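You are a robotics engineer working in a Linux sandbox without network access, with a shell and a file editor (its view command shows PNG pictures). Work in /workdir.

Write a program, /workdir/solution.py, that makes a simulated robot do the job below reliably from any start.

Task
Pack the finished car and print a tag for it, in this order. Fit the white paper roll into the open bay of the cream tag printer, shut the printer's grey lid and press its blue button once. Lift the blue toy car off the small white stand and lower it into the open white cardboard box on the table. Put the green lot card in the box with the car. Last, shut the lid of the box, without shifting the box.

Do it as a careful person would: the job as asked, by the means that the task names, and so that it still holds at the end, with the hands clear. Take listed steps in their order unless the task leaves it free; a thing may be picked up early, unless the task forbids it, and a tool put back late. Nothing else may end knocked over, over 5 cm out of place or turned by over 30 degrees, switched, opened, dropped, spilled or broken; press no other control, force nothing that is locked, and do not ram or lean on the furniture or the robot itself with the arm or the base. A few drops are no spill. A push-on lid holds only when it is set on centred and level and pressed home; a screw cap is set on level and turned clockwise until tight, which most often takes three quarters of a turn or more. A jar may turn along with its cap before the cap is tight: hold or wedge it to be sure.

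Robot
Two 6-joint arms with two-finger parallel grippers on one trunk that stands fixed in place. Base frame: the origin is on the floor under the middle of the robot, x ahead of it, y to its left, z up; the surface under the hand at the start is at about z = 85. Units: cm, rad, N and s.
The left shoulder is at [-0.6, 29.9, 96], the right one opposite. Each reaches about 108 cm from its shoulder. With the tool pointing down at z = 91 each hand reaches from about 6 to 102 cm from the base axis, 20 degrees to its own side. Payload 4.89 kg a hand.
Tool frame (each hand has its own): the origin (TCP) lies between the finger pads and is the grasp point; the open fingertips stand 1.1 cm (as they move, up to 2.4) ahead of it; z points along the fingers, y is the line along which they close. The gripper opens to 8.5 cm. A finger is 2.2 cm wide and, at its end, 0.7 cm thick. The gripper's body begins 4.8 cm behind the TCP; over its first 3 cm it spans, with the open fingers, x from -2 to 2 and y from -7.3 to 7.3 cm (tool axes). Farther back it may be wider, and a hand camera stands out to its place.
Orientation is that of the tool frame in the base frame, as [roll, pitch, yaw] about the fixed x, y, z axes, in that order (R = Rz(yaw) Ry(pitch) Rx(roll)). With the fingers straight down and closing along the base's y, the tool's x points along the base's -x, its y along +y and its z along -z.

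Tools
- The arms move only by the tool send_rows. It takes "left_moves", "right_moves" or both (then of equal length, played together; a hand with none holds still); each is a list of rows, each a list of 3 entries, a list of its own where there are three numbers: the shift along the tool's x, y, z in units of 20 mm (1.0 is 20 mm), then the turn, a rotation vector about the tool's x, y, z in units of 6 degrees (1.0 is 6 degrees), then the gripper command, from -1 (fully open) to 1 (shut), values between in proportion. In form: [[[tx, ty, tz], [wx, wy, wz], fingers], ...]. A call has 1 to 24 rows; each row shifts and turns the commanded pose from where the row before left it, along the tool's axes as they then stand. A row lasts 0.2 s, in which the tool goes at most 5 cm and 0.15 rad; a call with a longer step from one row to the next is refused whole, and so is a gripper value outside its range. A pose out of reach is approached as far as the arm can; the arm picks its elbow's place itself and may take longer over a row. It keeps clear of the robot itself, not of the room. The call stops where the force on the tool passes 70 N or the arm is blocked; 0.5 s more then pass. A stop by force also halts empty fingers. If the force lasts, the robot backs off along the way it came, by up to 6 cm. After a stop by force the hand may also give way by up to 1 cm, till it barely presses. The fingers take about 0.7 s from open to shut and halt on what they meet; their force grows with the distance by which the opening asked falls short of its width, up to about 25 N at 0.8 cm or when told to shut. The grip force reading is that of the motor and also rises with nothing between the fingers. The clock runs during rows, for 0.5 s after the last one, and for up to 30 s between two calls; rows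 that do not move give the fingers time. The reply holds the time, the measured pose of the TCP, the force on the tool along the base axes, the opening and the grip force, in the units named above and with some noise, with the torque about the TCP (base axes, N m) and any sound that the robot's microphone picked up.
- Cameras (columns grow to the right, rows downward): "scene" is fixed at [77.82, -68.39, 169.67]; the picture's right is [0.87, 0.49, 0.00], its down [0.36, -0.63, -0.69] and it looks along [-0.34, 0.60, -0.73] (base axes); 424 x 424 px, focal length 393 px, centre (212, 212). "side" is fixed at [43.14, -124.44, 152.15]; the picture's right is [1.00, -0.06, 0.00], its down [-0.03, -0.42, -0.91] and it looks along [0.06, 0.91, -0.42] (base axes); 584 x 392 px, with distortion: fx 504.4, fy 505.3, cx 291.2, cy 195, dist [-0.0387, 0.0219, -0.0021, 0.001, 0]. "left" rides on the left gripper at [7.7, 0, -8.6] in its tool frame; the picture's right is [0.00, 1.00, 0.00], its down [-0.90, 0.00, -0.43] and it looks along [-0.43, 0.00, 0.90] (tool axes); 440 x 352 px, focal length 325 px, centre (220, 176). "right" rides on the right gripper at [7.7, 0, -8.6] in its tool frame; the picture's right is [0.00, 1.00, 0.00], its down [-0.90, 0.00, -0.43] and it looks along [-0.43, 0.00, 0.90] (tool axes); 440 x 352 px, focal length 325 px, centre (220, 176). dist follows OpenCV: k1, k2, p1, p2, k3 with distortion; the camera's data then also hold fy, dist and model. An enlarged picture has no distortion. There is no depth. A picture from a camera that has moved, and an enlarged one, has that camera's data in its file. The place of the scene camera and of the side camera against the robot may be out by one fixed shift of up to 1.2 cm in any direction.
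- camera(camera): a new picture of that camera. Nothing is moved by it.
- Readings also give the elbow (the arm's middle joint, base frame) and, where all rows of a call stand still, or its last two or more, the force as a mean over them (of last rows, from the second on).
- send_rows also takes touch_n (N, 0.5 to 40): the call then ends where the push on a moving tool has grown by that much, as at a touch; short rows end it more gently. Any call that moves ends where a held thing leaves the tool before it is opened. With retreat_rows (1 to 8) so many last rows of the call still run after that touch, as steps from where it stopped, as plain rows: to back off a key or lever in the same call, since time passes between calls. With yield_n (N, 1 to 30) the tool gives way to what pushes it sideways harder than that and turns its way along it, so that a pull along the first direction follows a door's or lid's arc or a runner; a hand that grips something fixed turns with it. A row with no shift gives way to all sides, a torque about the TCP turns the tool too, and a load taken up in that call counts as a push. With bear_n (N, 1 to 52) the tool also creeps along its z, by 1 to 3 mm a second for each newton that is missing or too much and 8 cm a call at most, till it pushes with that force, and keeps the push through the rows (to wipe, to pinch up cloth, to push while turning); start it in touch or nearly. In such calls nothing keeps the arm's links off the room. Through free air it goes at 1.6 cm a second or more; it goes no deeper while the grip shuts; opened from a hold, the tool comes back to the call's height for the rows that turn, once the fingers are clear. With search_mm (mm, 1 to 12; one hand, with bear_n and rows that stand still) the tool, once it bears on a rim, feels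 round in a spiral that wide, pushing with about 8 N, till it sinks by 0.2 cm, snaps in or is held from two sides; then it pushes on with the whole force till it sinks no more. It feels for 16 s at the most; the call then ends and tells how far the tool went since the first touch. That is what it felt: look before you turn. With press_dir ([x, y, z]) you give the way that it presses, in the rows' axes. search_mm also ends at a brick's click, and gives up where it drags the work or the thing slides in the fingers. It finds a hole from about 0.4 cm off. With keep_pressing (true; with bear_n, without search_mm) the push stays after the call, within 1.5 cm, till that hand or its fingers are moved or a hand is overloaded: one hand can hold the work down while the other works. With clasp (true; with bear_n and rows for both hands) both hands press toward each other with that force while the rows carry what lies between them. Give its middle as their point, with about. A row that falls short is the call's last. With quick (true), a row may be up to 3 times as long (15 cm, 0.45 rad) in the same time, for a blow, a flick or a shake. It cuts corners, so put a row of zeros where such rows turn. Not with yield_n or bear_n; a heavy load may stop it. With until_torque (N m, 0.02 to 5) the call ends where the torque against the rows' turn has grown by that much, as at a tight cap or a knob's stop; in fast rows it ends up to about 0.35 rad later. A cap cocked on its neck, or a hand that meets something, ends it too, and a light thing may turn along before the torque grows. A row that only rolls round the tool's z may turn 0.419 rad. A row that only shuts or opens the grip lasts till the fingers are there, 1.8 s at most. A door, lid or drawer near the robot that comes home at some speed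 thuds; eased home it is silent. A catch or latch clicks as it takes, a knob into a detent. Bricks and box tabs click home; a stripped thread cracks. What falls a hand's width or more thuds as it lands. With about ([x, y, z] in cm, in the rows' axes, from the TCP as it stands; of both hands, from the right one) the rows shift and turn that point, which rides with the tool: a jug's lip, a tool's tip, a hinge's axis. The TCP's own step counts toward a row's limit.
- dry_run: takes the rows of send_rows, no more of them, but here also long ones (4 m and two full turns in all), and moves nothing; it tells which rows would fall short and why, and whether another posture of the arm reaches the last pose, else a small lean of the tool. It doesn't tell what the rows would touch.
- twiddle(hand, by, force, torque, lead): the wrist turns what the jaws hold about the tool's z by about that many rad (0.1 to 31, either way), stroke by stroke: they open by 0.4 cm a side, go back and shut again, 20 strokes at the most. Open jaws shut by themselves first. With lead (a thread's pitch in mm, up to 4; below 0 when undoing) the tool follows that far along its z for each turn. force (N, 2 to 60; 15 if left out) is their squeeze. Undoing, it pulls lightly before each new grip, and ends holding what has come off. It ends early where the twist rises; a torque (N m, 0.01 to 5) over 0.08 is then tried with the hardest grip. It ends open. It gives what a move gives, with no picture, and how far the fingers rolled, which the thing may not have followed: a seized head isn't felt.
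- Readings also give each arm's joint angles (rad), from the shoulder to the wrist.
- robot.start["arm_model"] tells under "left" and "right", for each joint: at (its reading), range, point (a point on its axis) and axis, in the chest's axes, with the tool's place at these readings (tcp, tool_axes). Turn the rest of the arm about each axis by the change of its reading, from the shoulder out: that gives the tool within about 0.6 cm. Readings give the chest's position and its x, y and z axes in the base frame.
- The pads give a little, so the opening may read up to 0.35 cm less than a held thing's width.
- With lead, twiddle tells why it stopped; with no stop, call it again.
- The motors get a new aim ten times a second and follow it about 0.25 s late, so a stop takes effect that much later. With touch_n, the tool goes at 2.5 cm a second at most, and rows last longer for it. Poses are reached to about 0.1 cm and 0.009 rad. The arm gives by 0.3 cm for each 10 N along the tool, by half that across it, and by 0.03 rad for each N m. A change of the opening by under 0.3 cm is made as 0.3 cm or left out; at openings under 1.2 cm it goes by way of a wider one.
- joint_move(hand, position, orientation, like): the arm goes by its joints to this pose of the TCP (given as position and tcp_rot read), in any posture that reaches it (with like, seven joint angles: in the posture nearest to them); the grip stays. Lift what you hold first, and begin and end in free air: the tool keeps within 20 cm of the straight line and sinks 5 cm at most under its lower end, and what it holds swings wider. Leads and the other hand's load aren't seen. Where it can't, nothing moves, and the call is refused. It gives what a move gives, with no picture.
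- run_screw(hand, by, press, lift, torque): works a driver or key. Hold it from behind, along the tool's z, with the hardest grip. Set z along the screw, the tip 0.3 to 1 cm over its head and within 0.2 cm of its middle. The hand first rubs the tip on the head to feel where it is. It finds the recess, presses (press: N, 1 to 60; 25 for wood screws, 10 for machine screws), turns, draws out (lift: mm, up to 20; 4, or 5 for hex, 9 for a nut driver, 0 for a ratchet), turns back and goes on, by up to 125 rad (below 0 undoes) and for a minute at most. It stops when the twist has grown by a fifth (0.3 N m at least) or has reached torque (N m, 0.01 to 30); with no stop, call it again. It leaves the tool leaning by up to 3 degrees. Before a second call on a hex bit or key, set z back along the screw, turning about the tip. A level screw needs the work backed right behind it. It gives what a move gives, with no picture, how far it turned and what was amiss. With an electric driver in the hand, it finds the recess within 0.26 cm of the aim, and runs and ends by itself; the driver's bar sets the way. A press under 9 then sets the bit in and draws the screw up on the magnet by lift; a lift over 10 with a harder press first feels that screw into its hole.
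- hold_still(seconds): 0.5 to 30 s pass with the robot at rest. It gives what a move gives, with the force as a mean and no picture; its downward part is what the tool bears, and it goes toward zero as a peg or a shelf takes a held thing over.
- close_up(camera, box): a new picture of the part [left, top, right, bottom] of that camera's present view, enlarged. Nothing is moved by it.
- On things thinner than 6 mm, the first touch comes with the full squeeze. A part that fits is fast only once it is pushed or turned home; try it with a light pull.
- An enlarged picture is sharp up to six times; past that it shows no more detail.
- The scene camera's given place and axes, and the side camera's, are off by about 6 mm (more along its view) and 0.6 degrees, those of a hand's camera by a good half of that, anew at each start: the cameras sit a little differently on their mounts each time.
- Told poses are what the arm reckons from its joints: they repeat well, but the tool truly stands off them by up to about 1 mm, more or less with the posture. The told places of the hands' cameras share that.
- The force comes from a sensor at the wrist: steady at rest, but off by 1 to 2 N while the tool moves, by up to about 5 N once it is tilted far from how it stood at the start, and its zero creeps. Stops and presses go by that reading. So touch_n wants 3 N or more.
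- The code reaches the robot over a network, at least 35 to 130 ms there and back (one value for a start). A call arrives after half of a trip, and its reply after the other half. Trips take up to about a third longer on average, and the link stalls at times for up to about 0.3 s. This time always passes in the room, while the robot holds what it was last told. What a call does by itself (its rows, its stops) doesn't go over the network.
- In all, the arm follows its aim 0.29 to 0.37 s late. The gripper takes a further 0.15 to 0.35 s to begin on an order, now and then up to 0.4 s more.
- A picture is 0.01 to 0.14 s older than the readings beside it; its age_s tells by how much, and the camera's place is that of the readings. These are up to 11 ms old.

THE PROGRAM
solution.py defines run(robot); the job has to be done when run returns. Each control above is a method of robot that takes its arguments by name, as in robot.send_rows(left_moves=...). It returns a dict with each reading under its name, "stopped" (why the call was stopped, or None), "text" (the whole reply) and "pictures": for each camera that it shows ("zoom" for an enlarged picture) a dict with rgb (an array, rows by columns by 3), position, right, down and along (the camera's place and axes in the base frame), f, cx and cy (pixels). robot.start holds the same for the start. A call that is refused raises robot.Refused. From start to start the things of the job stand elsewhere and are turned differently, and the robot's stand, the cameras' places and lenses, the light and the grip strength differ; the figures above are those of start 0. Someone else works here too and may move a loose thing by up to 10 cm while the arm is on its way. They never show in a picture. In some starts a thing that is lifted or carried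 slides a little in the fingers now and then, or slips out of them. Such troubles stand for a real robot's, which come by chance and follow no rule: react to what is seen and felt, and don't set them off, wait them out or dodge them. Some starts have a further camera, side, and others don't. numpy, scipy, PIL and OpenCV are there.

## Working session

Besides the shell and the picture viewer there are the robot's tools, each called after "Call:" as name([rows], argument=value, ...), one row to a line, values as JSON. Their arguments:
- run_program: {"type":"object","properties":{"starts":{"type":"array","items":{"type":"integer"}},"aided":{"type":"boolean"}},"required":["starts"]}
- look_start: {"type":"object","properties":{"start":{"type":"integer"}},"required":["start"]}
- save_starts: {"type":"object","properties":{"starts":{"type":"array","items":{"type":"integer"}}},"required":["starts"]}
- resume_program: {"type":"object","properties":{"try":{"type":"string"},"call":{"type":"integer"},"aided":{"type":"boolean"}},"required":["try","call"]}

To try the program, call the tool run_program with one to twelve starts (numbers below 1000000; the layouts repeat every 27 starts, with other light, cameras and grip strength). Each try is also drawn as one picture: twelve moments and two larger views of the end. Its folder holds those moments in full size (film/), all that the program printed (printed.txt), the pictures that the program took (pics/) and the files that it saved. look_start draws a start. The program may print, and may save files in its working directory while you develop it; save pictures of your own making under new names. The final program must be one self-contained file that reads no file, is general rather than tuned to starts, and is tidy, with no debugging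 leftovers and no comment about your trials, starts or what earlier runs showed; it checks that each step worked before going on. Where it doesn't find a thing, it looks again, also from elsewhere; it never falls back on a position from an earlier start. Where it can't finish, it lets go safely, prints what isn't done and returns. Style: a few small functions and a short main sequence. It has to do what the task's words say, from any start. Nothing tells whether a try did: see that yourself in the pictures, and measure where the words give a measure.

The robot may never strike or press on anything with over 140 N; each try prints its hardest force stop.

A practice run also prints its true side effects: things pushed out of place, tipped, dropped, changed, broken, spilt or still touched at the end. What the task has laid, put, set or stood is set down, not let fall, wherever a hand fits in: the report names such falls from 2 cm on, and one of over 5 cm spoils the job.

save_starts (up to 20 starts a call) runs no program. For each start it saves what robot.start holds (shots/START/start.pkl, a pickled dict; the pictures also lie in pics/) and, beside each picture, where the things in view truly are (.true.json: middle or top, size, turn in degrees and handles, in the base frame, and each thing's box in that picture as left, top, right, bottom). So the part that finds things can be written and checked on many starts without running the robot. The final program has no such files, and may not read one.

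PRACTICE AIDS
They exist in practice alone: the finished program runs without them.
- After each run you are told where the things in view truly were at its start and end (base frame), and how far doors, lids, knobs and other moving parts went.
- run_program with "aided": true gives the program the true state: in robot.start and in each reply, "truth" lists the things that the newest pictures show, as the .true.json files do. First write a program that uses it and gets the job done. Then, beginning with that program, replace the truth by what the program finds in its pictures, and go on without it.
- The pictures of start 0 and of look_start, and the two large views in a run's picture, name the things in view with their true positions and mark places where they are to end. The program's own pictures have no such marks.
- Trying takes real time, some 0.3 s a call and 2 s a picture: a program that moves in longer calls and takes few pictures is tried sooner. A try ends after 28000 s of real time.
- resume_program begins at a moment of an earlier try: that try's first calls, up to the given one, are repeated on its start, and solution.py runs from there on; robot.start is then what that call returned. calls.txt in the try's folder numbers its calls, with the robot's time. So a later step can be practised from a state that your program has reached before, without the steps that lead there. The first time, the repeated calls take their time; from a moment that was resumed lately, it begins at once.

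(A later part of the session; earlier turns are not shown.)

Call:
run_program(starts=[57,58,59,60,61,62,63,64,65,66,67,68], aided=true)

```text
start 57: the program ran to its end; ended at 379 s after 183 calls; force stops 0; side effects: none; picture: runs/044_start57/film.png
truly, at the start (base frame, cm): tag roll middle [47.9, -18.2, 88.0], turned 17.0 degrees; printer lid middle [89.1, -20.5, 98.4], turned to 80.0 degrees (shut 0.0, open 105.0); print button middle [77.5, -23.9, 93.5], slid to -0.0 (shut 0.0, open 0.3); toy car middle [58.7, 39.2, 91.5], turned -35.0 degrees; toy box middle [38.6, 8.6, 89.3], turned -14.0 degrees; lot card middle [39.0, -32.0, 91.7], turned -90.0 degrees; box lid middle [40.2, 15.0, 99.8], turned to 100.0 degrees (shut 0.0, open 150.0); direction switch middle [61.6, -6.5, 103.9], slid to -0.5 (shut -0.5, open 0.5); bench scale middle [63.5, -43.5, 85.9], turned -90.0 degrees; bench scale tare button middle [54.9, -49.0, 86.9], slid to -0.0 (shut 0.0, open 0.2); spare wheel middle [59.1, -22.2, 86.0], turned -71.0 degrees; cordless screwdriver middle [63.5, -6.5, 97.5], turned -90.0 degrees; tape measure middle [39.0, -32.0, 88.3], turned -90.0 degrees; spare wheel middle [55.7, -20.3, 86.0], turned -47.0 degrees; parts tray middle [57.5, -19.5, 86.8], turned -88.0 degrees; spare wheel middle [59.3, -18.1, 86.0], turned -58.0 degrees
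truly, at the end (base frame, cm): tag roll middle [84.1, -20.5, 89.3], turned -1.0 degrees; printer lid middle [85.1, -20.5, 93.9], turned to -0.0 degrees (shut 0.0, open 105.0); print button middle [77.5, -23.9, 93.5], slid to -0.0 (shut 0.0, open 0.3); toy car middle [38.3, 8.2, 88.9], turned -104.0 degrees; toy box middle [38.6, 8.5, 89.3], turned -14.0 degrees; lot card middle [39.8, 12.2, 88.9], turned -14.0 degrees; box lid middle [38.5, 8.0, 93.6], turned to -0.0 degrees (shut 0.0, open 150.0); bench scale tare button middle [54.9, -49.0, 86.9], slid to -0.0 (shut 0.0, open 0.2); tape measure middle [39.0, -32.0, 88.3], turned -90.0 degrees; bench scale middle [63.5, -43.5, 85.9], turned -90.0 degrees
truly, parts that move: printer lid turns from 0 (shut) to 105 (open) degrees: 80 at the start, -0 to 80 on the way, -0 at the end; print button slides from 0 (shut) to 3 (open) mm: -0 at the start, -0 to 2.5 on the way, -0 at the end; box lid turns from 0 (shut) to 150 (open) degrees: 100 at the start, -0 to 100.4 on the way, -0 at the end; direction switch slides from -5 (shut) to 5 (open) mm: -5 at the start, -5 to -5 on the way, -5 at the end; bench scale tare button slides from 0 (shut) to 2 (open) mm: -0 at the start, -0 to -0 on the way, -0 at the end; rear right wheel turns from 0 (shut) to 360 (open) degrees: 0 at the start, -0.1 to 0 on the way, -0 at the end; front right wheel turns from 0 (shut) to 360 (open) degrees: 0 at the start, -0.1 to 0 on the way, -0 at the end; rear left wheel turns from 0 (shut) to 360 (open) degrees: 0 at the start, -6.6 to 0 on the way, -6.6 at the end
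183 All done.

start 58: the program ran to its end; ended at 389 s after 184 calls; force stops 0; side effects: none; picture: runs/044_start58/film.png
truly, at the start (base frame, cm): tag roll middle [46.9, -21.1, 88.0], turned 140.0 degrees; printer lid middle [89.1, -25.5, 98.4], turned to 80.0 degrees (shut 0.0, open 105.0); print button middle [77.5, -28.9, 93.5], slid to -0.0 (shut 0.0, open 0.3); toy car middle [58.7, 34.2, 91.5], turned -35.0 degrees; toy box middle [48.0, 3.7, 89.3], turned 171.0 degrees; lot card middle [39.0, -37.0, 91.7], turned -90.0 degrees; box lid middle [46.9, -2.8, 99.8], turned to 100.0 degrees (shut 0.0, open 150.0); direction switch middle [61.6, -11.5, 103.9], slid to -0.5 (shut -0.5, open 0.5); cordless screwdriver middle [63.5, -11.5, 97.5], turned -90.0 degrees; tape measure middle [39.0, -37.0, 88.3], turned -90.0 degrees; spare wheel middle [55.7, -25.3, 86.0], turned -47.0 degrees; start button middle [61.9, 6.5, 88.7], slid to -0.0 (shut 0.0, open 0.3); parts tray middle [57.5, -24.5, 86.8], turned -88.0 degrees; spare wheel middle [59.1, -27.2, 86.0], turned -71.0 degrees; spare wheel middle [55.8, -21.5, 86.0], turned -82.0 degrees; bonnet screw middle [56.8, 31.5, 92.3], turned -35.0 degrees
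truly, at the end (base frame, cm): tag roll middle [84.6, -25.6, 89.2], turned -180.0 degrees; printer lid middle [85.1, -25.5, 93.9], turned to -0.0 degrees (shut 0.0, open 105.0); print button middle [77.5, -28.9, 93.5], slid to -0.0 (shut 0.0, open 0.3); toy car middle [48.0, 4.4, 88.9], turned -99.0 degrees; toy box middle [48.0, 3.9, 89.3], turned 171.0 degrees; lot card middle [47.2, 0.2, 88.9], turned -9.0 degrees; box lid middle [48.1, 4.4, 93.6], turned to -0.0 degrees (shut 0.0, open 150.0); tape measure middle [39.0, -37.0, 88.3], turned -90.0 degrees; bench scale tare button middle [54.9, -54.0, 86.9], slid to -0.0 (shut 0.0, open 0.2); bench scale middle [63.5, -48.5, 85.9], turned -90.0 degrees
truly, parts that move: printer lid turns from 0 (shut) to 105 (open) degrees: 80 at the start, -0 to 80 on the way, -0 at the end; print button slides from 0 (shut) to 3 (open) mm: -0 at the start, -0 to 2.4 on the way, -0 at the end; box lid turns from 0 (shut) to 150 (open) degrees: 100 at the start, -0 to 100.6 on the way, -0 at the end; direction switch slides from -5 (shut) to 5 (open) mm: -5 at the start, -5 to -5 on the way, -5 at the end; start button slides from 0 (shut) to 3 (open) mm: -0 at the start, -0 to -0 on the way, -0 at the end; rear left wheel turns from 0 (shut) to 360 (open) degrees: 0 at the start, 0 to 1.6 on the way, 1.6 at the end; front left wheel turns from 0 (shut) to 360 (open) degrees: 0 at the start, 0 to 1.6 on the way, 1.6 at the end; bench scale tare button slides from 0 (shut) to 2 (open) mm: -0 at the start, -0 to -0 on the way, -0 at the end
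184 All done.

start 59: the program ran to its end; ended at 381 s after 189 calls; force stops 0; side effects: none; picture: runs/044_start59/film.png
truly, at the start (base frame, cm): tag roll middle [49.1, -25.5, 88.0], turned -140.0 degrees; printer roll bay top [89.4, -25.5, 86.4], turned -90.0 degrees; printer lid middle [94.1, -25.5, 98.4], turned to 80.0 degrees (shut 0.0, open 105.0); print button middle [82.5, -28.9, 93.5], slid to -0.0 (shut 0.0, open 0.3); toy car middle [63.7, 34.2, 91.5], turned -35.0 degrees; toy box middle [46.9, -5.5, 89.3], turned -87.0 degrees; lot card middle [44.0, -37.0, 91.7], turned -90.0 degrees; box lid middle [53.5, -5.2, 99.8], turned to 100.0 degrees (shut 0.0, open 150.0); tape measure middle [44.0, -37.0, 88.3], turned -90.0 degrees; cordless screwdriver middle [68.5, -11.5, 97.5], turned -90.0 degrees; spare wheel middle [60.7, -25.3, 86.0], turned -47.0 degrees; parts tray middle [62.5, -24.5, 86.8], turned -88.0 degrees; spare wheel middle [60.8, -21.5, 86.0], turned -82.0 degrees; spare wheel middle [64.1, -27.2, 86.0], turned -71.0 degrees; spare wheel middle [64.3, -23.1, 86.0], turned -58.0 degrees
truly, at the end (base frame, cm): tag roll middle [89.4, -25.4, 89.3], turned -180.0 degrees; printer lid middle [90.1, -25.5, 93.9], turned to -0.0 degrees (shut 0.0, open 105.0); print button middle [82.5, -28.9, 93.5], slid to -0.0 (shut 0.0, open 0.3); toy car middle [46.2, -6.0, 88.9], turned -178.0 degrees; toy box middle [46.7, -5.5, 89.3], turned -87.0 degrees; lot card middle [50.5, -5.4, 88.9], turned 92.0 degrees; box lid middle [46.2, -5.5, 93.6], turned to -0.0 degrees (shut 0.0, open 150.0); tape measure middle [44.0, -37.0, 88.3], turned -90.0 degrees; bench scale tare button middle [59.9, -54.0, 86.9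], slid to -0.0 (shut 0.0, open 0.2); bench scale middle [68.5, -48.5, 85.9], turned -90.0 degrees
truly, parts that move: printer lid turns from 0 (shut) to 105 (open) degrees: 80 at the start, -0 to 80 on the way, -0 at the end; print button slides from 0 (shut) to 3 (open) mm: -0 at the start, -0 to 2.4 on the way, -0 at the end; box lid turns from 0 (shut) to 150 (open) degrees: 100 at the start, -0 to 100.7 on the way, -0 at the end; front right wheel turns from 0 (shut) to 360 (open) degrees: 0 at the start, -0.3 to 0 on the way, -0.3 at the end; front left wheel turns from 0 (shut) to 360 (open) degrees: 0 at the start, 0 to 15.1 on the way, 15.1 at the end; rear left wheel turns from 0 (shut) to 360 (open) degrees: 0 at the start, -0.8 to 0 on the way, -0.8 at the end; rear right wheel turns from 0 (shut) to 360 (open) degrees: 0 at the start, 0 to 0 on the way, 0 at the end; direction switch slides from -5 (shut) to 5 (open) mm: -5 at the start, -5 to -5 on the way, -5 at the end
189 All done.

start 60: the program ran to its end; ended at 400 s after 186 calls; force stops 0; side effects: none; picture: runs/044_start60/film.png
truly, at the start (base frame, cm): tag roll middle [50.1, -13.1, 88.0], turned 118.0 degrees; printer lid middle [94.1, -20.5, 98.4], turned to 80.0 degrees (shut 0.0, open 105.0); print button middle [82.5, -23.9, 93.5], slid to -0.0 (shut 0.0, open 0.3); toy car middle [63.7, 39.2, 91.5], turned -35.0 degrees; toy box middle [43.6, 7.7, 89.3], turned 110.0 degrees; lot card middle [43.9, -32.0, 91.7], turned -90.0 degrees; box lid middle [37.4, 5.4, 99.8], turned to 100.0 degrees (shut 0.0, open 150.0); direction switch middle [66.5, -6.5, 103.9], slid to -0.5 (shut -0.5, open 0.5); start button middle [66.9, 11.5, 88.7], slid to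 -0.0 (shut 0.0, open 0.3); cordless screwdriver middle [68.5, -6.5, 97.5], turned -90.0 degrees; car roof middle [61.0, 21.4, 85.3], turned -80.0 degrees; stop button middle [66.9, 5.5, 88.7], slid to -0.0 (shut 0.0, open 0.3); bonnet screw middle [61.8, 36.5, 92.3], turned -35.0 degrees; spare screw middle [57.0, -2.6, 85.8], turned 10.0 degrees; tape measure middle [44.0, -32.0, 88.3], turned -90.0 degrees; spare screw middle [58.9, -2.5, 85.8], turned -70.0 degrees
truly, at the end (base frame, cm): tag roll middle [89.1, -20.5, 89.3], turned 179.0 degrees; printer lid middle [90.1, -20.5, 93.9], turned to -0.0 degrees (shut 0.0, open 105.0); print button middle [82.5, -23.9, 93.5], slid to -0.0 (shut 0.0, open 0.3); toy car middle [44.0, 7.6, 88.9], turned -160.0 degrees; toy box middle [43.6, 7.6, 89.3], turned 110.0 degrees; lot card middle [40.0, 6.1, 89.0], turned 110.0 degrees; box lid middle [44.2, 7.8, 93.6], turned to -0.0 degrees (shut 0.0, open 150.0); tape measure middle [44.0, -32.0, 88.3], turned -90.0 degrees; bench scale tare button middle [59.9, -49.0, 86.9], slid to -0.0 (shut 0.0, open 0.2)
truly, parts that move: printer lid turns from 0 (shut) to 105 (open) degrees: 80 at the start, -0 to 80 on the way, -0 at the end; print button slides from 0 (shut) to 3 (open) mm: -0 at the start, -0 to 2.5 on the way, -0 at the end; box lid turns from 0 (shut) to 150 (open) degrees: 100 at the start, -0 to 101.5 on the way, -0 at the end; direction switch slides from -5 (shut) to 5 (open) mm: -5 at the start, -5 to -5 on the way, -5 at the end; start button slides from 0 (shut) to 3 (open) mm: -0 at the start, -0 to -0 on the way, -0 at the end; stop button slides from 0 (shut) to 3 (open) mm: -0 at the start, -0 to -0 on the way, -0 at the end; front left wheel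 turns from 0 (shut) to 360 (open) degrees: 0 at the start, 0 to 5.4 on the way, 5.3 at the end; front right wheel turns from 0 (shut) to 360 (open) degrees: 0 at the start, 0 to 18.2 on the way, 18.2 at the end
186 All done.

start 61: the program ran to its end; ended at 373 s after 185 calls; force stops 0; side effects: none; picture: runs/044_start61/film.png
truly, at the start (base frame, cm): tag roll middle [40.2, -6.4, 88.0], turned -14.0 degrees; printer lid middle [89.1, -25.5, 98.4], turned to 80.0 degrees (shut 0.0, open 105.0); print button middle [77.5, -28.9, 93.5], slid to -0.0 (shut 0.0, open 0.3); toy car middle [58.7, 34.2, 91.5], turned -35.0 degrees; toy box middle [44.4, 10.7, 89.3], turned 92.0 degrees; lot card middle [39.0, -37.0, 91.7], turned -90.0 degrees; box lid middle [37.8, 10.5, 99.8], turned to 100.0 degrees (shut 0.0, open 150.0); direction switch middle [61.6, -11.5, 103.9], slid to -0.5 (shut -0.5, open 0.5); cordless screwdriver middle [63.5, -11.5, 97.5], turned -90.0 degrees; tape measure middle [39.0, -37.0, 88.3], turned -90.0 degrees; spare wheel middle [55.7, -25.3, 86.0], turned -47.0 degrees; parts tray middle [57.5, -24.5, 86.8], turned -88.0 degrees; spare wheel middle [55.8, -21.5, 86.0], turned -82.0 degrees; spare wheel middle [59.1, -27.2, 86.0], turned -71.0 degrees; spare wheel middle [59.3, -23.1, 86.0], turned -58.0 degrees; spare screw middle [53.0, -10.6, 85.8], turned -130.0 degrees
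truly, at the end (base frame, cm): tag roll middle [84.0, -25.5, 89.3], turned 0.0 degrees; printer lid middle [85.1, -25.5, 93.9], turned to -0.0 degrees (shut 0.0, open 105.0); print button middle [77.5, -28.9, 93.5], slid to -0.0 (shut 0.0, open 0.3); toy car middle [45.1, 10.9, 88.9], turned -178.0 degrees; toy box middle [44.7, 10.7, 89.3], turned 92.0 degrees; lot card middle [40.9, 10.5, 88.9], turned 92.0 degrees; box lid middle [45.2, 10.7, 93.6], turned to -0.0 degrees (shut 0.0, open 150.0); tape measure middle [39.0, -37.0, 88.3], turned -90.0 degrees; bench scale tare button middle [54.9, -54.0, 86.9], slid to -0.0 (shut 0.0, open 0.2); bench scale middle [63.5, -48.5, 85.9], turned -90.0 degrees
truly, parts that move: printer lid turns from 0 (shut) to 105 (open) degrees: 80 at the start, -0 to 80 on the way, -0 at the end; print button slides from 0 (shut) to 3 (open) mm: -0 at the start, -0 to 2.4 on the way, -0 at the end; box lid turns from 0 (shut) to 150 (open) degrees: 100 at the start, -0 to 100.7 on the way, -0 at the end; direction switch slides from -5 (shut) to 5 (open) mm: -5 at the start, -5 to -5 on the way, -5 at the end; rear right wheel turns from 0 (shut) to 360 (open) degrees: 0 at the start, -0.5 to 0.1 on the way, 0.1 at the end; front right wheel turns from 0 (shut) to 360 (open) degrees: 0 at the start, -0.5 to 0.1 on the way, 0.1 at the end; rear left wheel turns from 0 (shut) to 360 (open) degrees: 0 at the start, -0.1 to 0.2 on the way, 0.2 at the end; front left wheel turns from 0 (shut) to 360 (open) degrees: 0 at the start, -0.1 to 0.4 on the way, 0.4 at the end
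185 All done.

start 62: the program ran to its end; ended at 397 s after 186 calls; force stops 0; side effects: none; picture: runs/044_start62/film.png
truly, at the start (base frame, cm): tag roll middle [38.3, -10.6, 88.0], turned -14.0 degrees; printer lid middle [89.1, -25.5, 98.4], turned to 80.0 degrees (shut 0.0, open 105.0); print button middle [77.5, -28.9, 93.5], slid to -0.0 (shut 0.0, open 0.3); toy car middle [58.7, 34.2, 91.5], turned -35.0 degrees; toy box middle [34.4, 14.5, 89.3], turned -89.0 degrees; lot card middle [39.0, -37.0, 91.7], turned -90.0 degrees; box lid middle [41.0, 14.6, 99.8], turned to 100.0 degrees (shut 0.0, open 150.0); cordless screwdriver middle [63.5, -11.5, 97.5], turned -90.0 degrees; spare wheel middle [59.1, -27.2, 86.0], turned -71.0 degrees; spare wheel middle [55.7, -25.3, 86.0], turned -47.0 degrees; parts tray middle [57.5, -24.5, 86.8], turned -88.0 degrees; spare wheel middle [59.3, -23.1, 86.0], turned -58.0 degrees; bench scale middle [63.5, -48.5, 85.9], turned -90.0 degrees; tape measure middle [39.0, -37.0, 88.3], turned -90.0 degrees; spare wheel middle [55.8, -21.5, 86.0], turned -82.0 degrees; bench scale tare button middle [54.9, -54.0, 86.9], slid to -0.0 (shut 0.0, open 0.2)
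truly, at the end (base frame, cm): tag roll middle [84.3, -25.5, 89.3], turned 0.0 degrees; printer lid middle [85.1, -25.5, 93.9], turned to -0.0 degrees (shut 0.0, open 105.0); print button middle [77.5, -28.9, 93.5], slid to -0.0 (shut 0.0, open 0.3); toy car middle [33.8, 14.4, 88.9], turned -180.0 degrees; toy box middle [34.2, 14.5, 89.3], turned -90.0 degrees; lot card middle [38.1, 14.5, 88.9], turned -90.0 degrees; box lid middle [33.7, 14.5, 93.6], turned to -0.0 degrees (shut 0.0, open 150.0); tape measure middle [39.0, -37.0, 88.3], turned -90.0 degrees; bench scale tare button middle [54.9, -54.0, 86.9], slid to -0.0 (shut 0.0, open 0.2); bench scale middle [63.5, -48.5, 85.9], turned -90.0 degrees
truly, parts that move: printer lid turns from 0 (shut) to 105 (open) degrees: 80 at the start, -0 to 80 on the way, -0 at the end; print button slides from 0 (shut) to 3 (open) mm: -0 at the start, -0 to 2.4 on the way, -0 at the end; box lid turns from 0 (shut) to 150 (open) degrees: 100 at the start, -0 to 101.1 on the way, -0 at the end; bench scale tare button slides from 0 (shut) to 2 (open) mm: -0 at the start, -0 to -0 on the way, -0 at the end; rear left wheel turns from 0 (shut) to 360 (open) degrees: 0 at the start, -0.8 to 1.9 on the way, 1.9 at the end; front left wheel turns from 0 (shut) to 360 (open) degrees: 0 at the start, 0 to 5.5 on the way, 5.5 at the end; direction switch slides from -5 (shut) to 5 (open) mm: -5 at the start, -5 to -5 on the way, -5 at the end; lamp switch turns from -12 (shut) to 12 (open) degrees: -12 at the start, -12 to -12 on the way, -12 at the end
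186 All done.

start 63: the program ran to its end; ended at 384 s after 184 calls; force stops 0; side effects: none; picture: runs/044_start63/film.png
truly, at the start (base frame, cm): tag roll middle [49.7, -21.3, 88.0], turned 158.0 degrees; printer lid middle [94.1, -20.5, 98.4], turned to 80.0 degrees (shut 0.0, open 105.0); print button middle [82.5, -23.9, 93.5], slid to -0.0 (shut 0.0, open 0.3); toy car middle [63.7, 39.2, 91.5], turned -35.0 degrees; toy box middle [46.2, -1.7, 89.3], turned -89.0 degrees; lot card middle [43.9, -32.0, 91.7], turned -90.0 degrees; box lid middle [52.8, -1.6, 99.8], turned to 100.0 degrees (shut 0.0, open 150.0); tape measure middle [44.0, -32.0, 88.3], turned -90.0 degrees; cordless screwdriver middle [68.5, -6.5, 97.5], turned -90.0 degrees; spare wheel middle [60.7, -20.3, 86.0], turned -47.0 degrees; parts tray middle [62.5, -19.5, 86.8], turned -88.0 degrees; spare wheel middle [60.8, -16.5, 86.0], turned -82.0 degrees; spare wheel middle [64.1, -22.2, 86.0], turned -71.0 degrees; spare wheel middle [64.3, -18.1, 86.0], turned -58.0 degrees; start button middle [66.9, 11.5, 88.7], slid to -0.0 (shut 0.0, open 0.3); bonnet screw middle [61.8, 36.5, 92.3], turned -35.0 degrees
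truly, at the end (base frame, cm): tag roll middle [89.1, -20.5, 89.2], turned 180.0 degrees; printer lid middle [90.1, -20.5, 93.9], turned to -0.0 degrees (shut 0.0, open 105.0); print button middle [82.5, -23.9, 93.5], slid to -0.0 (shut 0.0, open 0.3); toy car middle [45.9, -2.0, 88.9], turned 180.0 degrees; toy box middle [46.2, -1.7, 89.3], turned -89.0 degrees; lot card middle [50.1, -1.7, 89.0], turned 90.0 degrees; box lid middle [45.6, -1.7, 93.6], turned to -0.0 degrees (shut 0.0, open 150.0); tape measure middle [44.0, -32.0, 88.3], turned -90.0 degrees; bench scale tare button middle [59.9, -49.0, 86.9], slid to -0.0 (shut 0.0, open 0.2)
truly, parts that move: printer lid turns from 0 (shut) to 105 (open) degrees: 80 at the start, -0 to 80 on the way, -0 at the end; print button slides from 0 (shut) to 3 (open) mm: -0 at the start, -0 to 2.4 on the way, -0 at the end; box lid turns from 0 (shut) to 150 (open) degrees: 100 at the start, -0 to 100.2 on the way, -0 at the end; start button slides from 0 (shut) to 3 (open) mm: -0 at the start, -0 to -0 on the way, -0 at the end; front right wheel turns from 0 (shut) to 360 (open) degrees: 0 at the start, -0.3 to 0 on the way, -0.3 at the end; rear right wheel turns from 0 (shut) to 360 (open) degrees: 0 at the start, -0.3 to 0 on the way, -0.3 at the end; front left wheel turns from 0 (shut) to 360 (open) degrees: 0 at the start, 0 to 14.1 on the way, 14.1 at the end; rear left wheel turns from 0 (shut) to 360 (open) degrees: 0 at the start, -0.6 to 0 on the way, -0.6 at the end
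184 All done.

start 64: the program ran to its end; ended at 371 s after 183 calls; force stops 0; side effects: none; picture: runs/044_start64/film.png
truly, at the start (base frame, cm): tag roll middle [41.0, -30.2, 88.0], turned -112.0 degrees; printer lid middle [94.1, -30.5, 98.4], turned to 80.0 degrees (shut 0.0, open 105.0); print button middle [82.5, -33.9, 93.5], slid to -0.0 (shut 0.0, open 0.3); toy car middle [63.7, 29.2, 91.5], turned -35.0 degrees; toy box middle [41.4, 2.6, 89.3], turned 1.0 degrees; lot card middle [44.0, -42.0, 91.7], turned -90.0 degrees; box lid middle [41.3, 9.2, 99.8], turned to 100.0 degrees (shut 0.0, open 150.0); bonnet screw middle [61.8, 26.5, 92.3], turned -35.0 degrees; cordless screwdriver middle [68.5, -16.5, 97.5], turned -90.0 degrees; front right wheel middle [57.9, 27.3, 89.7], turned to 0.0 degrees (shut 0.0, open 360.0); tape measure middle [44.0, -42.0, 88.3], turned -90.0 degrees; car roof middle [64.7, 30.6, 94.1], turned -35.0 degrees; front left wheel middle [63.9, 23.1, 89.7], turned to 0.0 degrees (shut 0.0, open 360.0); car roof middle [61.0, 11.5, 85.3], turned -80.0 degrees; spare wheel middle [60.7, -30.3, 86.0], turned -47.0 degrees; spare wheel middle [60.8, -26.5, 86.0], turned -82.0 degrees
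truly, at the end (base frame, cm): tag roll middle [89.4, -30.6, 89.3], turned 180.0 degrees; printer lid middle [90.1, -30.5, 93.9], turned to -0.0 degrees (shut 0.0, open 105.0); print button middle [82.5, -33.9, 93.5], slid to -0.0 (shut 0.0, open 0.3); toy car middle [41.2, 2.0, 88.9], turned -90.0 degrees; toy box middle [41.4, 2.4, 89.3], turned 1.0 degrees; lot card middle [41.3, 6.2, 89.0], turned 0.0 degrees; box lid middle [41.4, 1.8, 93.6], turned to -0.0 degrees (shut 0.0, open 150.0); tape measure middle [44.0, -42.0, 88.3], turned -90.0 degrees; bench scale tare button middle [59.9, -59.0, 86.9], slid to -0.0 (shut 0.0, open 0.2); bench scale middle [68.5, -53.5, 85.9], turned -90.0 degrees; car roof middle [48.2, 86.1, 93.3], turned -90.0 degrees
truly, parts that move: printer lid turns from 0 (shut) to 105 (open) degrees: 80 at the start, -0 to 80 on the way, -0 at the end; print button slides from 0 (shut) to 3 (open) mm: -0 at the start, -0 to 3 on the way, -0 at the end; box lid turns from 0 (shut) to 150 (open) degrees: 100 at the start, -0 to 100.8 on the way, -0 at the end; front right wheel turns from 0 (shut) to 360 (open) degrees: 0 at the start, 0 to 0.3 on the way, 0.3 at the end; front left wheel turns from 0 (shut) to 360 (open) degrees: 0 at the start, -1.5 to 0 on the way, -1.5 at the end; direction switch slides from -5 (shut) to 5 (open) mm: -5 at the start, -5 to -5 on the way, -5 at the end; bench scale tare button slides from 0 (shut) to 2 (open) mm: -0 at the start, -0 to -0 on the way, -0 at the end; lamp switch turns from -12 (shut) to 12 (open) degrees: -12 at the start, -12 to -12 on the way, -12 at the end
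183 All done.

start 65: the program ran to its end; ended at 400 s after 186 calls; force stops 0; side effects: none; picture: runs/044_start65/film.png
truly, at the start (base frame, cm): tag roll middle [42.8, -9.8, 88.0], turned -116.0 degrees; printer lid middle [89.1, -25.5, 98.4], turned to 80.0 degrees (shut 0.0, open 105.0); print button middle [77.5, -28.9, 93.5], slid to -0.0 (shut 0.0, open 0.3); toy car middle [58.7, 34.2, 91.5], turned -35.0 degrees; toy box middle [39.7, 12.4, 89.3], turned 125.0 degrees; lot card middle [39.0, -37.0, 91.7], turned -90.0 degrees; box lid middle [34.3, 8.7, 99.8], turned to 100.0 degrees (shut 0.0, open 150.0); direction switch middle [61.6, -11.5, 103.9], slid to -0.5 (shut -0.5, open 0.5); cordless screwdriver middle [63.5, -11.5, 97.5], turned -90.0 degrees; start button middle [61.9, 6.5, 88.7], slid to -0.0 (shut 0.0, open 0.3); car roof middle [56.0, 16.5, 85.3], turned -80.0 degrees; stop button middle [61.9, 0.5, 88.7], slid to -0.0 (shut 0.0, open 0.3); front right wheel middle [52.9, 32.3, 89.7], turned to 0.0 degrees (shut 0.0, open 360.0); front left wheel middle [58.9, 28.1, 89.7], turned to 0.0 degrees (shut 0.0, open 360.0); spare screw middle [53.9, -7.5, 85.8], turned -70.0 degrees
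truly, at the end (base frame, cm): tag roll middle [84.2, -25.7, 89.3], turned 0.0 degrees; printer lid middle [85.1, -25.5, 93.9], turned to -0.0 degrees (shut 0.0, open 105.0); print button middle [77.5, -28.9, 93.5], slid to -0.0 (shut 0.0, open 0.3); toy car middle [40.3, 12.8, 88.9], turned -145.0 degrees; toy box middle [39.9, 12.5, 89.3], turned 125.0 degrees; lot card middle [37.0, 10.2, 88.9], turned 125.0 degrees; box lid middle [40.4, 12.8, 93.6], turned to -0.0 degrees (shut 0.0, open 150.0); tape measure middle [39.0, -37.0, 88.3], turned -90.0 degrees; bench scale tare button middle [54.9, -54.0, 86.9], slid to -0.0 (shut 0.0, open 0.2); bench scale middle [63.5, -48.5, 85.9], turned -90.0 degrees
truly, parts that move: printer lid turns from 0 (shut) to 105 (open) degrees: 80 at the start, -0 to 80 on the way, -0 at the end; print button slides from 0 (shut) to 3 (open) mm: -0 at the start, -0 to 2.3 on the way, -0 at the end; box lid turns from 0 (shut) to 150 (open) degrees: 100 at the start, -0 to 100.6 on the way, -0 at the end; direction switch slides from -5 (shut) to 5 (open) mm: -5 at the start, -5 to -5 on the way, -5 at the end; start button slides from 0 (shut) to 3 (open) mm: -0 at the start, -0 to -0 on the way, -0 at the end; stop button slides from 0 (shut) to 3 (open) mm: -0 at the start, -0 to -0 on the way, -0 at the end; front right wheel turns from 0 (shut) to 360 (open) degrees: 0 at the start, 0 to 1.1 on the way, 1.1 at the end; front left wheel turns from 0 (shut) to 360 (open) degrees: 0 at the start, 0 to 0.5 on the way, 0.5 at the end
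186 All done.

start 66: the program ran to its end; ended at 390 s after 185 calls; force stops 0; side effects: none; picture: runs/044_start66/film.png
truly, at the start (base frame, cm): tag roll middle [46.4, -25.5, 88.0], turned -102.0 degrees; printer lid middle [94.1, -30.5, 98.4], turned to 80.0 degrees (shut 0.0, open 105.0); print button middle [82.5, -33.9, 93.5], slid to -0.0 (shut 0.0, open 0.3); toy car middle [63.7, 29.2, 91.5], turned -35.0 degrees; toy box middle [43.0, 2.2, 89.3], turned -65.0 degrees; lot card middle [44.0, -42.0, 91.7], turned -90.0 degrees; box lid middle [49.0, 5.0, 99.8], turned to 100.0 degrees (shut 0.0, open 150.0); direction switch middle [66.6, -16.5, 103.9], slid to -0.5 (shut -0.5, open 0.5); tape measure middle [44.0, -42.0, 88.3], turned -90.0 degrees; bonnet screw middle [61.8, 26.5, 92.3], turned -35.0 degrees; front right wheel middle [57.9, 27.3, 89.7], turned to 0.0 degrees (shut 0.0, open 360.0); cordless screwdriver middle [68.5, -16.5, 97.5], turned -90.0 degrees; car roof middle [64.7, 30.6, 94.1], turned -35.0 degrees; car roof middle [61.0, 11.5, 85.3], turned -80.0 degrees; spare wheel middle [60.7, -30.3, 86.0], turned -47.0 degrees; spare wheel middle [60.8, -26.5, 86.0], turned -82.0 degrees
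truly, at the end (base frame, cm): tag roll middle [89.6, -30.5, 89.3], turned 0.0 degrees; printer lid middle [90.1, -30.5, 93.9], turned to -0.0 degrees (shut 0.0, open 105.0); print button middle [82.5, -33.9, 93.5], slid to -0.0 (shut 0.0, open 0.3); toy car middle [42.6, 1.8, 88.9], turned -156.0 degrees; toy box middle [42.9, 2.1, 89.3], turned -65.0 degrees; lot card middle [46.4, 3.7, 88.9], turned 114.0 degrees; box lid middle [42.4, 1.9, 93.6], turned to -0.0 degrees (shut 0.0, open 150.0); tape measure middle [44.0, -42.0, 88.3], turned -90.0 degrees; bench scale tare button middle [59.9, -59.0, 86.9], slid to -0.0 (shut 0.0, open 0.2); bench scale middle [68.5, -53.5, 85.9], turned -90.0 degrees
truly, parts that move: printer lid turns from 0 (shut) to 105 (open) degrees: 80 at the start, -0 to 80 on the way, -0 at the end; print button slides from 0 (shut) to 3 (open) mm: -0 at the start, -0 to 2.4 on the way, -0 at the end; box lid turns from 0 (shut) to 150 (open) degrees: 100 at the start, -0 to 100.8 on the way, -0 at the end; direction switch slides from -5 (shut) to 5 (open) mm: -5 at the start, -5 to -5 on the way, -5 at the end; front right wheel turns from 0 (shut) to 360 (open) degrees: 0 at the start, -0.1 to 0.2 on the way, 0.2 at the end; rear right wheel turns from 0 (shut) to 360 (open) degrees: 0 at the start, -0.1 to 0.2 on the way, 0.2 at the end; bench scale tare button slides from 0 (shut) to 2 (open) mm: -0 at the start, -0 to -0 on the way, -0 at the end; lamp switch turns from -12 (shut) to 12 (open) degrees: -12 at the start, -12 to -12 on the way, -12 at the end
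185 All done.

start 67: the program ran to its end; ended at 404 s after 193 calls; force stops 0; side effects: none; picture: runs/044_start67/film.png
truly, at the start (base frame, cm): tag roll middle [44.2, -6.0, 88.0], turned 7.0 degrees; printer lid middle [89.1, -30.5, 98.4], turned to 80.0 degrees (shut 0.0, open 105.0); print button middle [77.5, -33.9, 93.5], slid to -0.0 (shut 0.0, open 0.3); toy car middle [58.7, 29.2, 91.5], turned -35.0 degrees; toy box middle [38.5, 21.0, 89.3], turned 127.0 degrees; lot card middle [39.0, -42.0, 91.7], turned -90.0 degrees; box lid middle [33.2, 17.1, 99.8], turned to 100.0 degrees (shut 0.0, open 150.0); direction switch middle [61.6, -16.5, 103.9], slid to -0.5 (shut -0.5, open 0.5); cordless screwdriver middle [63.5, -16.5, 97.5], turned -90.0 degrees; spare wheel middle [55.8, -26.5, 86.0], turned -82.0 degrees; spare wheel middle [55.7, -30.3, 86.0], turned -47.0 degrees; parts tray middle [57.5, -29.5, 86.8], turned -88.0 degrees; spare wheel middle [59.3, -28.1, 86.0], turned -58.0 degrees; spare wheel middle [59.1, -32.2, 86.0], turned -71.0 degrees; spare screw middle [53.0, -15.6, 85.8], turned -130.0 degrees; parts tray middle [53.2, -15.0, 86.2], turned -92.0 degrees
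truly, at the end (base frame, cm): tag roll middle [84.1, -30.3, 89.2], turned 0.0 degrees; printer lid middle [85.1, -30.5, 93.9], turned to -0.0 degrees (shut 0.0, open 105.0); print button middle [77.5, -33.9, 93.5], slid to -0.0 (shut 0.0, open 0.3); toy car middle [39.0, 21.7, 88.9], turned -143.0 degrees; toy box middle [38.8, 21.2, 89.3], turned 127.0 degrees; lot card middle [35.7, 19.0, 89.0], turned -53.0 degrees; box lid middle [39.3, 21.6, 93.6], turned to -0.0 degrees (shut 0.0, open 150.0); tape measure middle [39.0, -42.0, 88.3], turned -90.0 degrees; bench scale tare button middle [54.9, -59.0, 86.9], slid to -0.0 (shut 0.0, open 0.2); bench scale middle [63.5, -53.5, 85.9], turned -90.0 degrees; front right wheel middle [39.0, 27.8, 87.1], turned to 2.7 degrees (shut 0.0, open 360.0); car roof middle [40.0, 20.3, 91.5], turned -143.0 degrees; spare wheel middle [55.7, -30.3, 86.0], turned -47.0 degrees; roof screw middle [40.4, 19.7, 91.6], turned -143.0 degrees; spare wheel middle [59.1, -32.2, 86.0], turned -71.0 degrees
truly, parts that move: printer lid turns from 0 (shut) to 105 (open) degrees: 80 at the start, -0 to 80 on the way, -0 at the end; print button slides from 0 (shut) to 3 (open) mm: -0 at the start, -0 to 2.3 on the way, -0 at the end; box lid turns from 0 (shut) to 150 (open) degrees: 100 at the start, -0 to 100.7 on the way, -0 at the end; direction switch slides from -5 (shut) to 5 (open) mm: -5 at the start, -5 to -5 on the way, -5 at the end; rear right wheel turns from 0 (shut) to 360 (open) degrees: 0 at the start, -4.1 to 0 on the way, -0.4 at the end; front right wheel turns from 0 (shut) to 360 (open) degrees: 0 at the start, -0.1 to 2.7 on the way, 2.7 at the end; rear left wheel turns from 0 (shut) to 360 (open) degrees: 0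 at the start, -0.1 to 1 on the way, 1 at the end; bench scale tare button slides from 0 (shut) to 2 (open) mm: -0 at the start, -0 to -0 on the way, -0 at the end
193 All done.

start 68: the program ran to its end; ended at 1432 s after 855 calls; force stops 0; side effects: none; picture: runs/044_start68/film.png
truly, at the start (base frame, cm): tag roll middle [43.4, -4.2, 88.0], turned 14.0 degrees; printer lid middle [89.1, -20.5, 98.4], turned to 80.0 degrees (shut 0.0, open 105.0); print button middle [77.5, -23.9, 93.5], slid to -0.0 (shut 0.0, open 0.3); toy car middle [58.7, 39.2, 91.5], turned -35.0 degrees; toy box middle [36.5, 18.6, 89.3], turned -94.0 degrees; lot card middle [39.0, -32.0, 91.7], turned -90.0 degrees; box lid middle [43.1, 18.2, 99.8], turned to 100.0 degrees (shut 0.0, open 150.0); direction switch middle [61.6, -6.5, 103.9], slid to -0.5 (shut -0.5, open 0.5); cordless screwdriver middle [63.5, -6.5, 97.5], turned -90.0 degrees; tape measure middle [39.0, -32.0, 88.3], turned -90.0 degrees; spare wheel middle [55.7, -20.3, 86.0], turned -47.0 degrees; spare wheel middle [59.1, -22.2, 86.0], turned -71.0 degrees; parts tray middle [57.5, -19.5, 86.8], turned -88.0 degrees; bonnet screw middle [56.8, 36.5, 92.3], turned -35.0 degrees; spare wheel middle [55.8, -16.5, 86.0], turned -82.0 degrees; spare wheel middle [59.3, -18.1, 86.0], turned -58.0 degrees
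truly, at the end (base frame, cm): tag roll middle [84.0, -20.5, 89.2], turned 0.0 degrees; printer lid middle [85.1, -20.5, 93.9], turned to -0.0 degrees (shut 0.0, open 105.0); print button middle [77.5, -23.9, 93.5], slid to -0.0 (shut 0.0, open 0.3); toy car middle [35.6, 18.9, 88.9], turned 176.0 degrees; toy box middle [36.2, 18.6, 89.3], turned -94.0 degrees; lot card middle [21.2, -4.0, 4.6], turned 165.0 degrees; box lid middle [42.8, 18.1, 99.8], turned to 100.6 degrees (shut 0.0, open 150.0); bench scale tare button middle [54.9, -49.0, 86.9], slid to -0.0 (shut 0.0, open 0.2); tape measure middle [39.0, -32.0, 88.3], turned -90.0 degrees; bench scale middle [63.5, -43.5, 85.9], turned -90.0 degrees
truly, parts that move: printer lid turns from 0 (shut) to 105 (open) degrees: 80 at the start, -0 to 80 on the way, -0 at the end; print button slides from 0 (shut) to 3 (open) mm: -0 at the start, -0 to 2.5 on the way, -0 at the end; box lid turns from 0 (shut) to 150 (open) degrees: 100 at the start, 100 to 100.6 on the way, 100.6 at the end; direction switch slides from -5 (shut) to 5 (open) mm: -5 at the start, -5 to -5 on the way, -5 at the end; rear right wheel turns from 0 (shut) to 360 (open) degrees: 0 at the start, 0 to 0 on the way, 0 at the end; front right wheel turns from 0 (shut) to 360 (open) degrees: 0 at the start, 0 to 0 on the way, 0 at the end; rear left wheel turns from 0 (shut) to 360 (open) degrees: 0 at the start, -0.2 to 0.8 on the way, -0.2 at the end; front left wheel turns from 0 (shut) to 360 (open) degrees: 0 at the start, 0 to 3.5 on the way, 2.4 at the end
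142 Trouble: the card slipped out of the fingers
243 Trouble: the card is nowhere in sight
344 Trouble: the card is nowhere in sight
445 Trouble: the card is nowhere in sight
546 Trouble: the card is nowhere in sight
647 Trouble: the card is nowhere in sight
748 Trouble: the card is nowhere in sight
849 Trouble: the card is nowhere in sight
855 Not done: put the card in the box; shut the box
```

```bash
cd /workdir && awk '/pack_card/,/nowhere/' runs/044_start68/log.txt | cut -c1-170 | head -24; grep -h "SLID" runs/044_*/log.txt | cut -c1-140; echo; grep -H "SEAT lot card.*SLID\|card slipped" runs/0*/log.txt | sed 's/runs.//;s/.log.txt//' | cut -c1-130
```

```text
[114] == pack_card t 232.8 cpu 12.8
[119] check (other 0.73) box q 0.73 at [41.73 18.12 93.7 ] -94 err [ 0.09 -0.05 -0.  ] -0.3
[123] check (other 0.17) box q 0.72 at [41.73 18.26 93.7 ] -94 err [-0.05 -0.06 -0.  ] -0.3
[123] BOXMEAN2 lid 100.0 true 100.6 box q 0.00 at [41.73 18.19 93.7 ] -94 err [ 0.02 -0.05 -0.  ] -0.3
[131] check (other 0.84) card q 0.84 at [ 38.96 -32.01  91.79] 90 err [ 0.01 -0.04  0.09] -0.0
[135] check (other 0.61) card q 0.84 at [ 38.98 -31.89  91.74] 89 err [-0.11 -0.02  0.04] -0.7
[137] t=287.4 TRUTH lot card [38.5, -31.8, 92.3] by 0.8 yaw -92.0 tilt 21 now None
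[138] t=290.0 SEAT lot card right [0.11 0.03 4.98] z 102.3 tilt 21 w 0.04 
[142] t=297.9 SEAT lot card right [-13.25   3.87  61.43] z 57.5 tilt 65 w 0.0 SLID
[142] t=297.9 send_rows stopped=stopped in row 8 (right hand): the held thing left the tool ['heard: thud'] w=8.51,0.0
[142] PRINT Trouble: the card slipped out of the fingers
[143] t=302.2 TRUTH lot card [21.2, -4.0, 4.6] by 93.6 yaw 165.0 tilt 0 now None
[143] t=302.2 send_rows stopped= ['heard: thud'] w=8.51,0.0
[152] check (other 0.43) box q 0.71 at [41.67 18.15 93.7 ] -94 err [ 0.07 -0.11 -0.  ] -0.3
[152] BOXMEAN1 lid 100.0 true 100.6 box q 0.00 at [41.67 18.15 93.7 ] -94 err [ 0.07 -0.11 -0.  ] -0.3
[152] share green 0.0
[157] check (other 0.71) box q 0.71 at [41.75 18.11 93.7 ] -94 err [ 0.1  -0.03 -0.  ] -0.2
[161] check (other 0.31) box q 0.73 at [41.71 18.27 93.7 ] -94 err [-0.06 -0.08 -0.  ] -0.2
[161] BOXMEAN2 lid 100.0 true 100.6 box q 0.00 at [41.73 18.19 93.7 ] -94 err [ 0.02 -0.06 -0.  ] -0.2
[183] find card: none
[203] find card q 0.16 at [ 56.81 -46.35  85.26] 93 err [-45.36  31.69  80.66] -72.2
[223] find card: none
[243] find card: none
[243] PRINT Trouble: the card is nowhere in sight
[37] t=67.2 SEAT tag roll left [-0.12 -0.04  2.99] z 112.6 tilt 38 w 5.6 SLID
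[49] t=94.2 SEAT tag roll right [-0.1   0.02  3.33] z 97.6 tilt 44 w 5.99 SLID
[50] t=98.4 SEAT tag roll right [ 0.06 -0.01  3.75] z 99.4 tilt 90 w 5.99 SLID
[38] t=71.0 SEAT tag roll left [-0.31 -0.06  2.66] z 97.7 tilt 40 w 5.61 SLID
[50] t=99.1 SEAT tag roll right [0.15 0.12 3.01] z 100.1 tilt 90 w 6.01 SLID
[50] t=97.9 SEAT tag roll right [-0.02  0.05  3.38] z 99.9 tilt 91 w 6.0 SLID
[142] t=297.9 SEAT lot card right [-13.25   3.87  61.43] z 57.5 tilt 65 w 0.0 SLID

016_start6:[127] t=243.2 SEAT lot card right [-0.4   0.07  5.04] z 113.4 tilt 113 w 0.05 SLID
023_start14:[142] t=323.6 SEAT lot card left [ 4.27 -0.08 -2.45] z 125.6 tilt 1 w 0.05 SLID
023_start14:[143] t=325.8 SEAT lot card left [ 8.15  0.47 -7.04] z 126.5 tilt 26 w 0.0 SLID
023_start14:[144] t=331.4 SEAT lot card left [  7.69 -41.04  -8.12] z 85.0 tilt 180 w 0.0 SLID
023_start14:[147] t=340.7 SEAT lot card left [  7.87 -17.99  40.57] z 85.0 tilt 180 w 0.0 SLID
023_start14:[148] t=345.9 SEAT lot card left [ -2.74 -50.16  37.22] z 85.0 tilt 180 w 0.0 SLID
023_start14:[151] t=352.3 SEAT lot card left [ -1.77 -15.71  31.87] z 85.0 tilt 180 w 0.0 SLID
023_start14:[154] t=358.3 SEAT lot card left [-15.7   -8.97  33.08] z 85.0 tilt 180 w 0.0 SLID
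023_start14:[155] t=363.9 SEAT lot card left [-18.12  15.74  24.13] z 85.0 tilt 180 w 0.0 SLID
023_start14:[163] t=378.4 SEAT lot card left [-16.07   3.99  28.81] z 85.0 tilt 180 w 0.0 SLID
023_start14:[170] t=391.2 SEAT lot card left [-16.     3.92  34.82] z 85.0 tilt 180 w 0.0 SLID
023_start14:[171] t=396.8 SEAT lot card left [ -2.81 -50.19  36.75] z 85.0 tilt 180 w 0.0 SLID
023_start14:[175] t=404.2 SEAT lot card left [ -1.99 -15.56  32.1 ] z 85.0 tilt 180 w 0.0 SLID
023_start14:[178] t=410.2 SEAT lot card left [-15.77  -8.87  33.02] z 85.0 tilt 180 w 0.0 SLID
023_start14:[179] t=415.8 SEAT lot card left [-18.21  15.66  24.17] z 85.0 tilt 180 w 0.0 SLID
023_start14:[187] t=430.1 SEAT lot card left [-15.96   4.16  28.87] z 85.0 tilt 180 w 0.0 SLID
023_start14:[194] t=443.0 SEAT lot card left [-15.92   4.18  34.87] z 85.0 tilt 180 w 0.0 SLID
023_start14:[195] t=448.6 SEAT lot card left [ -2.68 -50.05  37.04] z 85.0 tilt 180 w 0.0 SLID
023_start14:[199] t=456.0 SEAT lot card left [ -1.81 -15.6   31.93] z 85.0 tilt 180 w 0.0 SLID
023_start14:[202] t=462.1 SEAT lot card left [-15.66  -9.12  32.99] z 85.0 tilt 180 w 0.0 SLID
023_start14:[203] t=467.7 SEAT lot card left [-18.31  15.52  24.14] z 85.0 tilt 180 w 0.0 SLID
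023_start14:[211] t=482.1 SEAT lot card left [-16.13   4.17  28.74] z 85.0 tilt 180 w 0.0 SLID
023_start14:[218] t=494.9 SEAT lot card left [-16.22   4.12  34.73] z 85.0 tilt 180 w 0.0 SLID
023_start14:[219] t=500.6 SEAT lot card left [ -2.82 -50.05  36.77] z 85.0 tilt 180 w 0.0 SLID
023_start14:[223] t=508.0 SEAT lot card left [ -2.1  -15.59  32.06] z 85.0 tilt 180 w 0.0 SLID
023_start14:[226] t=514.2 SEAT lot card left [-15.48  -8.98  33.12] z 85.0 tilt 180 w 0.0 SLID
023_start14:[227] t=519.8 SEAT lot card left [-18.18  15.64  24.13] z 85.0 tilt 180 w 0.0 SLID
023_start14:[235] t=534.2 SEAT lot card left [-16.05   3.86  28.81] z 85.0 tilt 180 w 0.0 SLID
023_start14:[239] t=536.7 SEAT lot card left [-25.72   3.98  22.85] z 85.0 tilt 180 w 0.0 SLID
023_start14:[241] t=539.3 SEAT lot card left [-23.32   1.82  15.33] z 85.0 tilt 180 w 0.0 SLID
023_start14:[243] t=545.0 SEAT lot card left [-21.02   2.27   8.95] z 85.0 tilt 180 w 0.0 SLID
023_start14:[244] t=547.4 SEAT lot card left [-19.99   3.44   6.27] z 85.0 tilt 180 w 0.0 SLID
025_start22:[258] t=524.1 SEAT lot card left [ 1.71  1.09 36.99] z 85.0 tilt 180 w 0.0 SLID
025_start22:[258] PRINT Trouble: the card slipped out of the fingers
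025_start31:[207] t=428.7 SEAT lot card left [0.53 0.04 4.99] z 116.8 tilt 90 w 0.05 SLID
025_start37:[144] t=324.9 SEAT lot card left [0.6  0.01 5.04] z 119.6 tilt 80 w 0.05 SLID
025_start37:[158] t=349.7 SEAT lot card left [ 0.7  -0.01  5.57] z 98.7 tilt 67 w 0.05 SLID
025_start39:[143] t=322.4 SEAT lot card left [0.13 0.   4.96] z 119.9 tilt 80 w 0.04 SLID
033_start23:[202] t=434.1 SEAT lot card right [-3.93 -0.1   5.13] z 113.1 tilt 56 w 0.04 SLID
033_start23:[216] t=458.1 SEAT lot card right [-3.73 -0.02  5.31] z 89.8 tilt 72 w 0.04 SLID
034_start23:[281] t=559.7 SEAT lot card right [-3.94 -0.08  5.43] z 105.7 tilt 70 w 0.04 SLID
035_start11:[195] t=382.3 SEAT lot card right [-0.15 -0.    5.04] z 113.3 tilt 114 w 0.03 SLID
035_start23:[198] t=376.5 SEAT lot card right [ 0.38 -0.08  5.04] z 106.2 tilt 70 w 0.04 SLID
036_start13:[240] t=457.9 SEAT lot card right [ 2.35  7.86 13.43] z 85.0 tilt 0 w 1.59 SLID
036_start16:[352] t=655.9 SEAT lot card right [ 2.46  9.03 15.35] z 85.0 tilt 0 w 1.59 SLID
036_start17:[292] t=526.6 SEAT lot card right [ 3.2   8.01 13.02] z 85.0 tilt 0 w 1.6 SLID
036_start18:[242] t=469.5 SEAT lot card right [ 2.83  9.46 13.5 ] z 85.0 tilt 0 w 1.59 SLID
036_start22:[382] t=693.3 SEAT lot card right [ 2.35 16.86 16.89] z 85.0 tilt 180 w 1.61 SLID
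036_start26:[242] t=471.6 SEAT lot card right [ 3.08 10.31 16.72] z 85.0 tilt 0 w 1.61 SLID
040_start19:[385] t=740.2 SEAT lot card right [-13.14 -14.91  26.93] z 85.0 tilt 180 w 1.6 SLID
040_start20:[291] t=540.0 SEAT lot card right [ 3.7   9.87 13.45] z 85.0 tilt 0 w 1.6 SLID
040_start20:[387] PRINT Trouble: the card slipped out of the fingers
040_start21:[188] t=381.1 SEAT lot card right [ 1.59  7.97 13.38] z 85.0 tilt 0 w 1.61 SLID
040_start7:[190] t=388.6 SEAT lot card right [-7.7  22.38 26.33] z 85.0 tilt 180 w 1.6 SLID
044_start68:[142] t=297.9 SEAT lot card right [-13.25   3.87  61.43] z 57.5 tilt 65 w 0.0 SLID
044_start68:[142] PRINT Trouble: the card slipped out of the fingers
```

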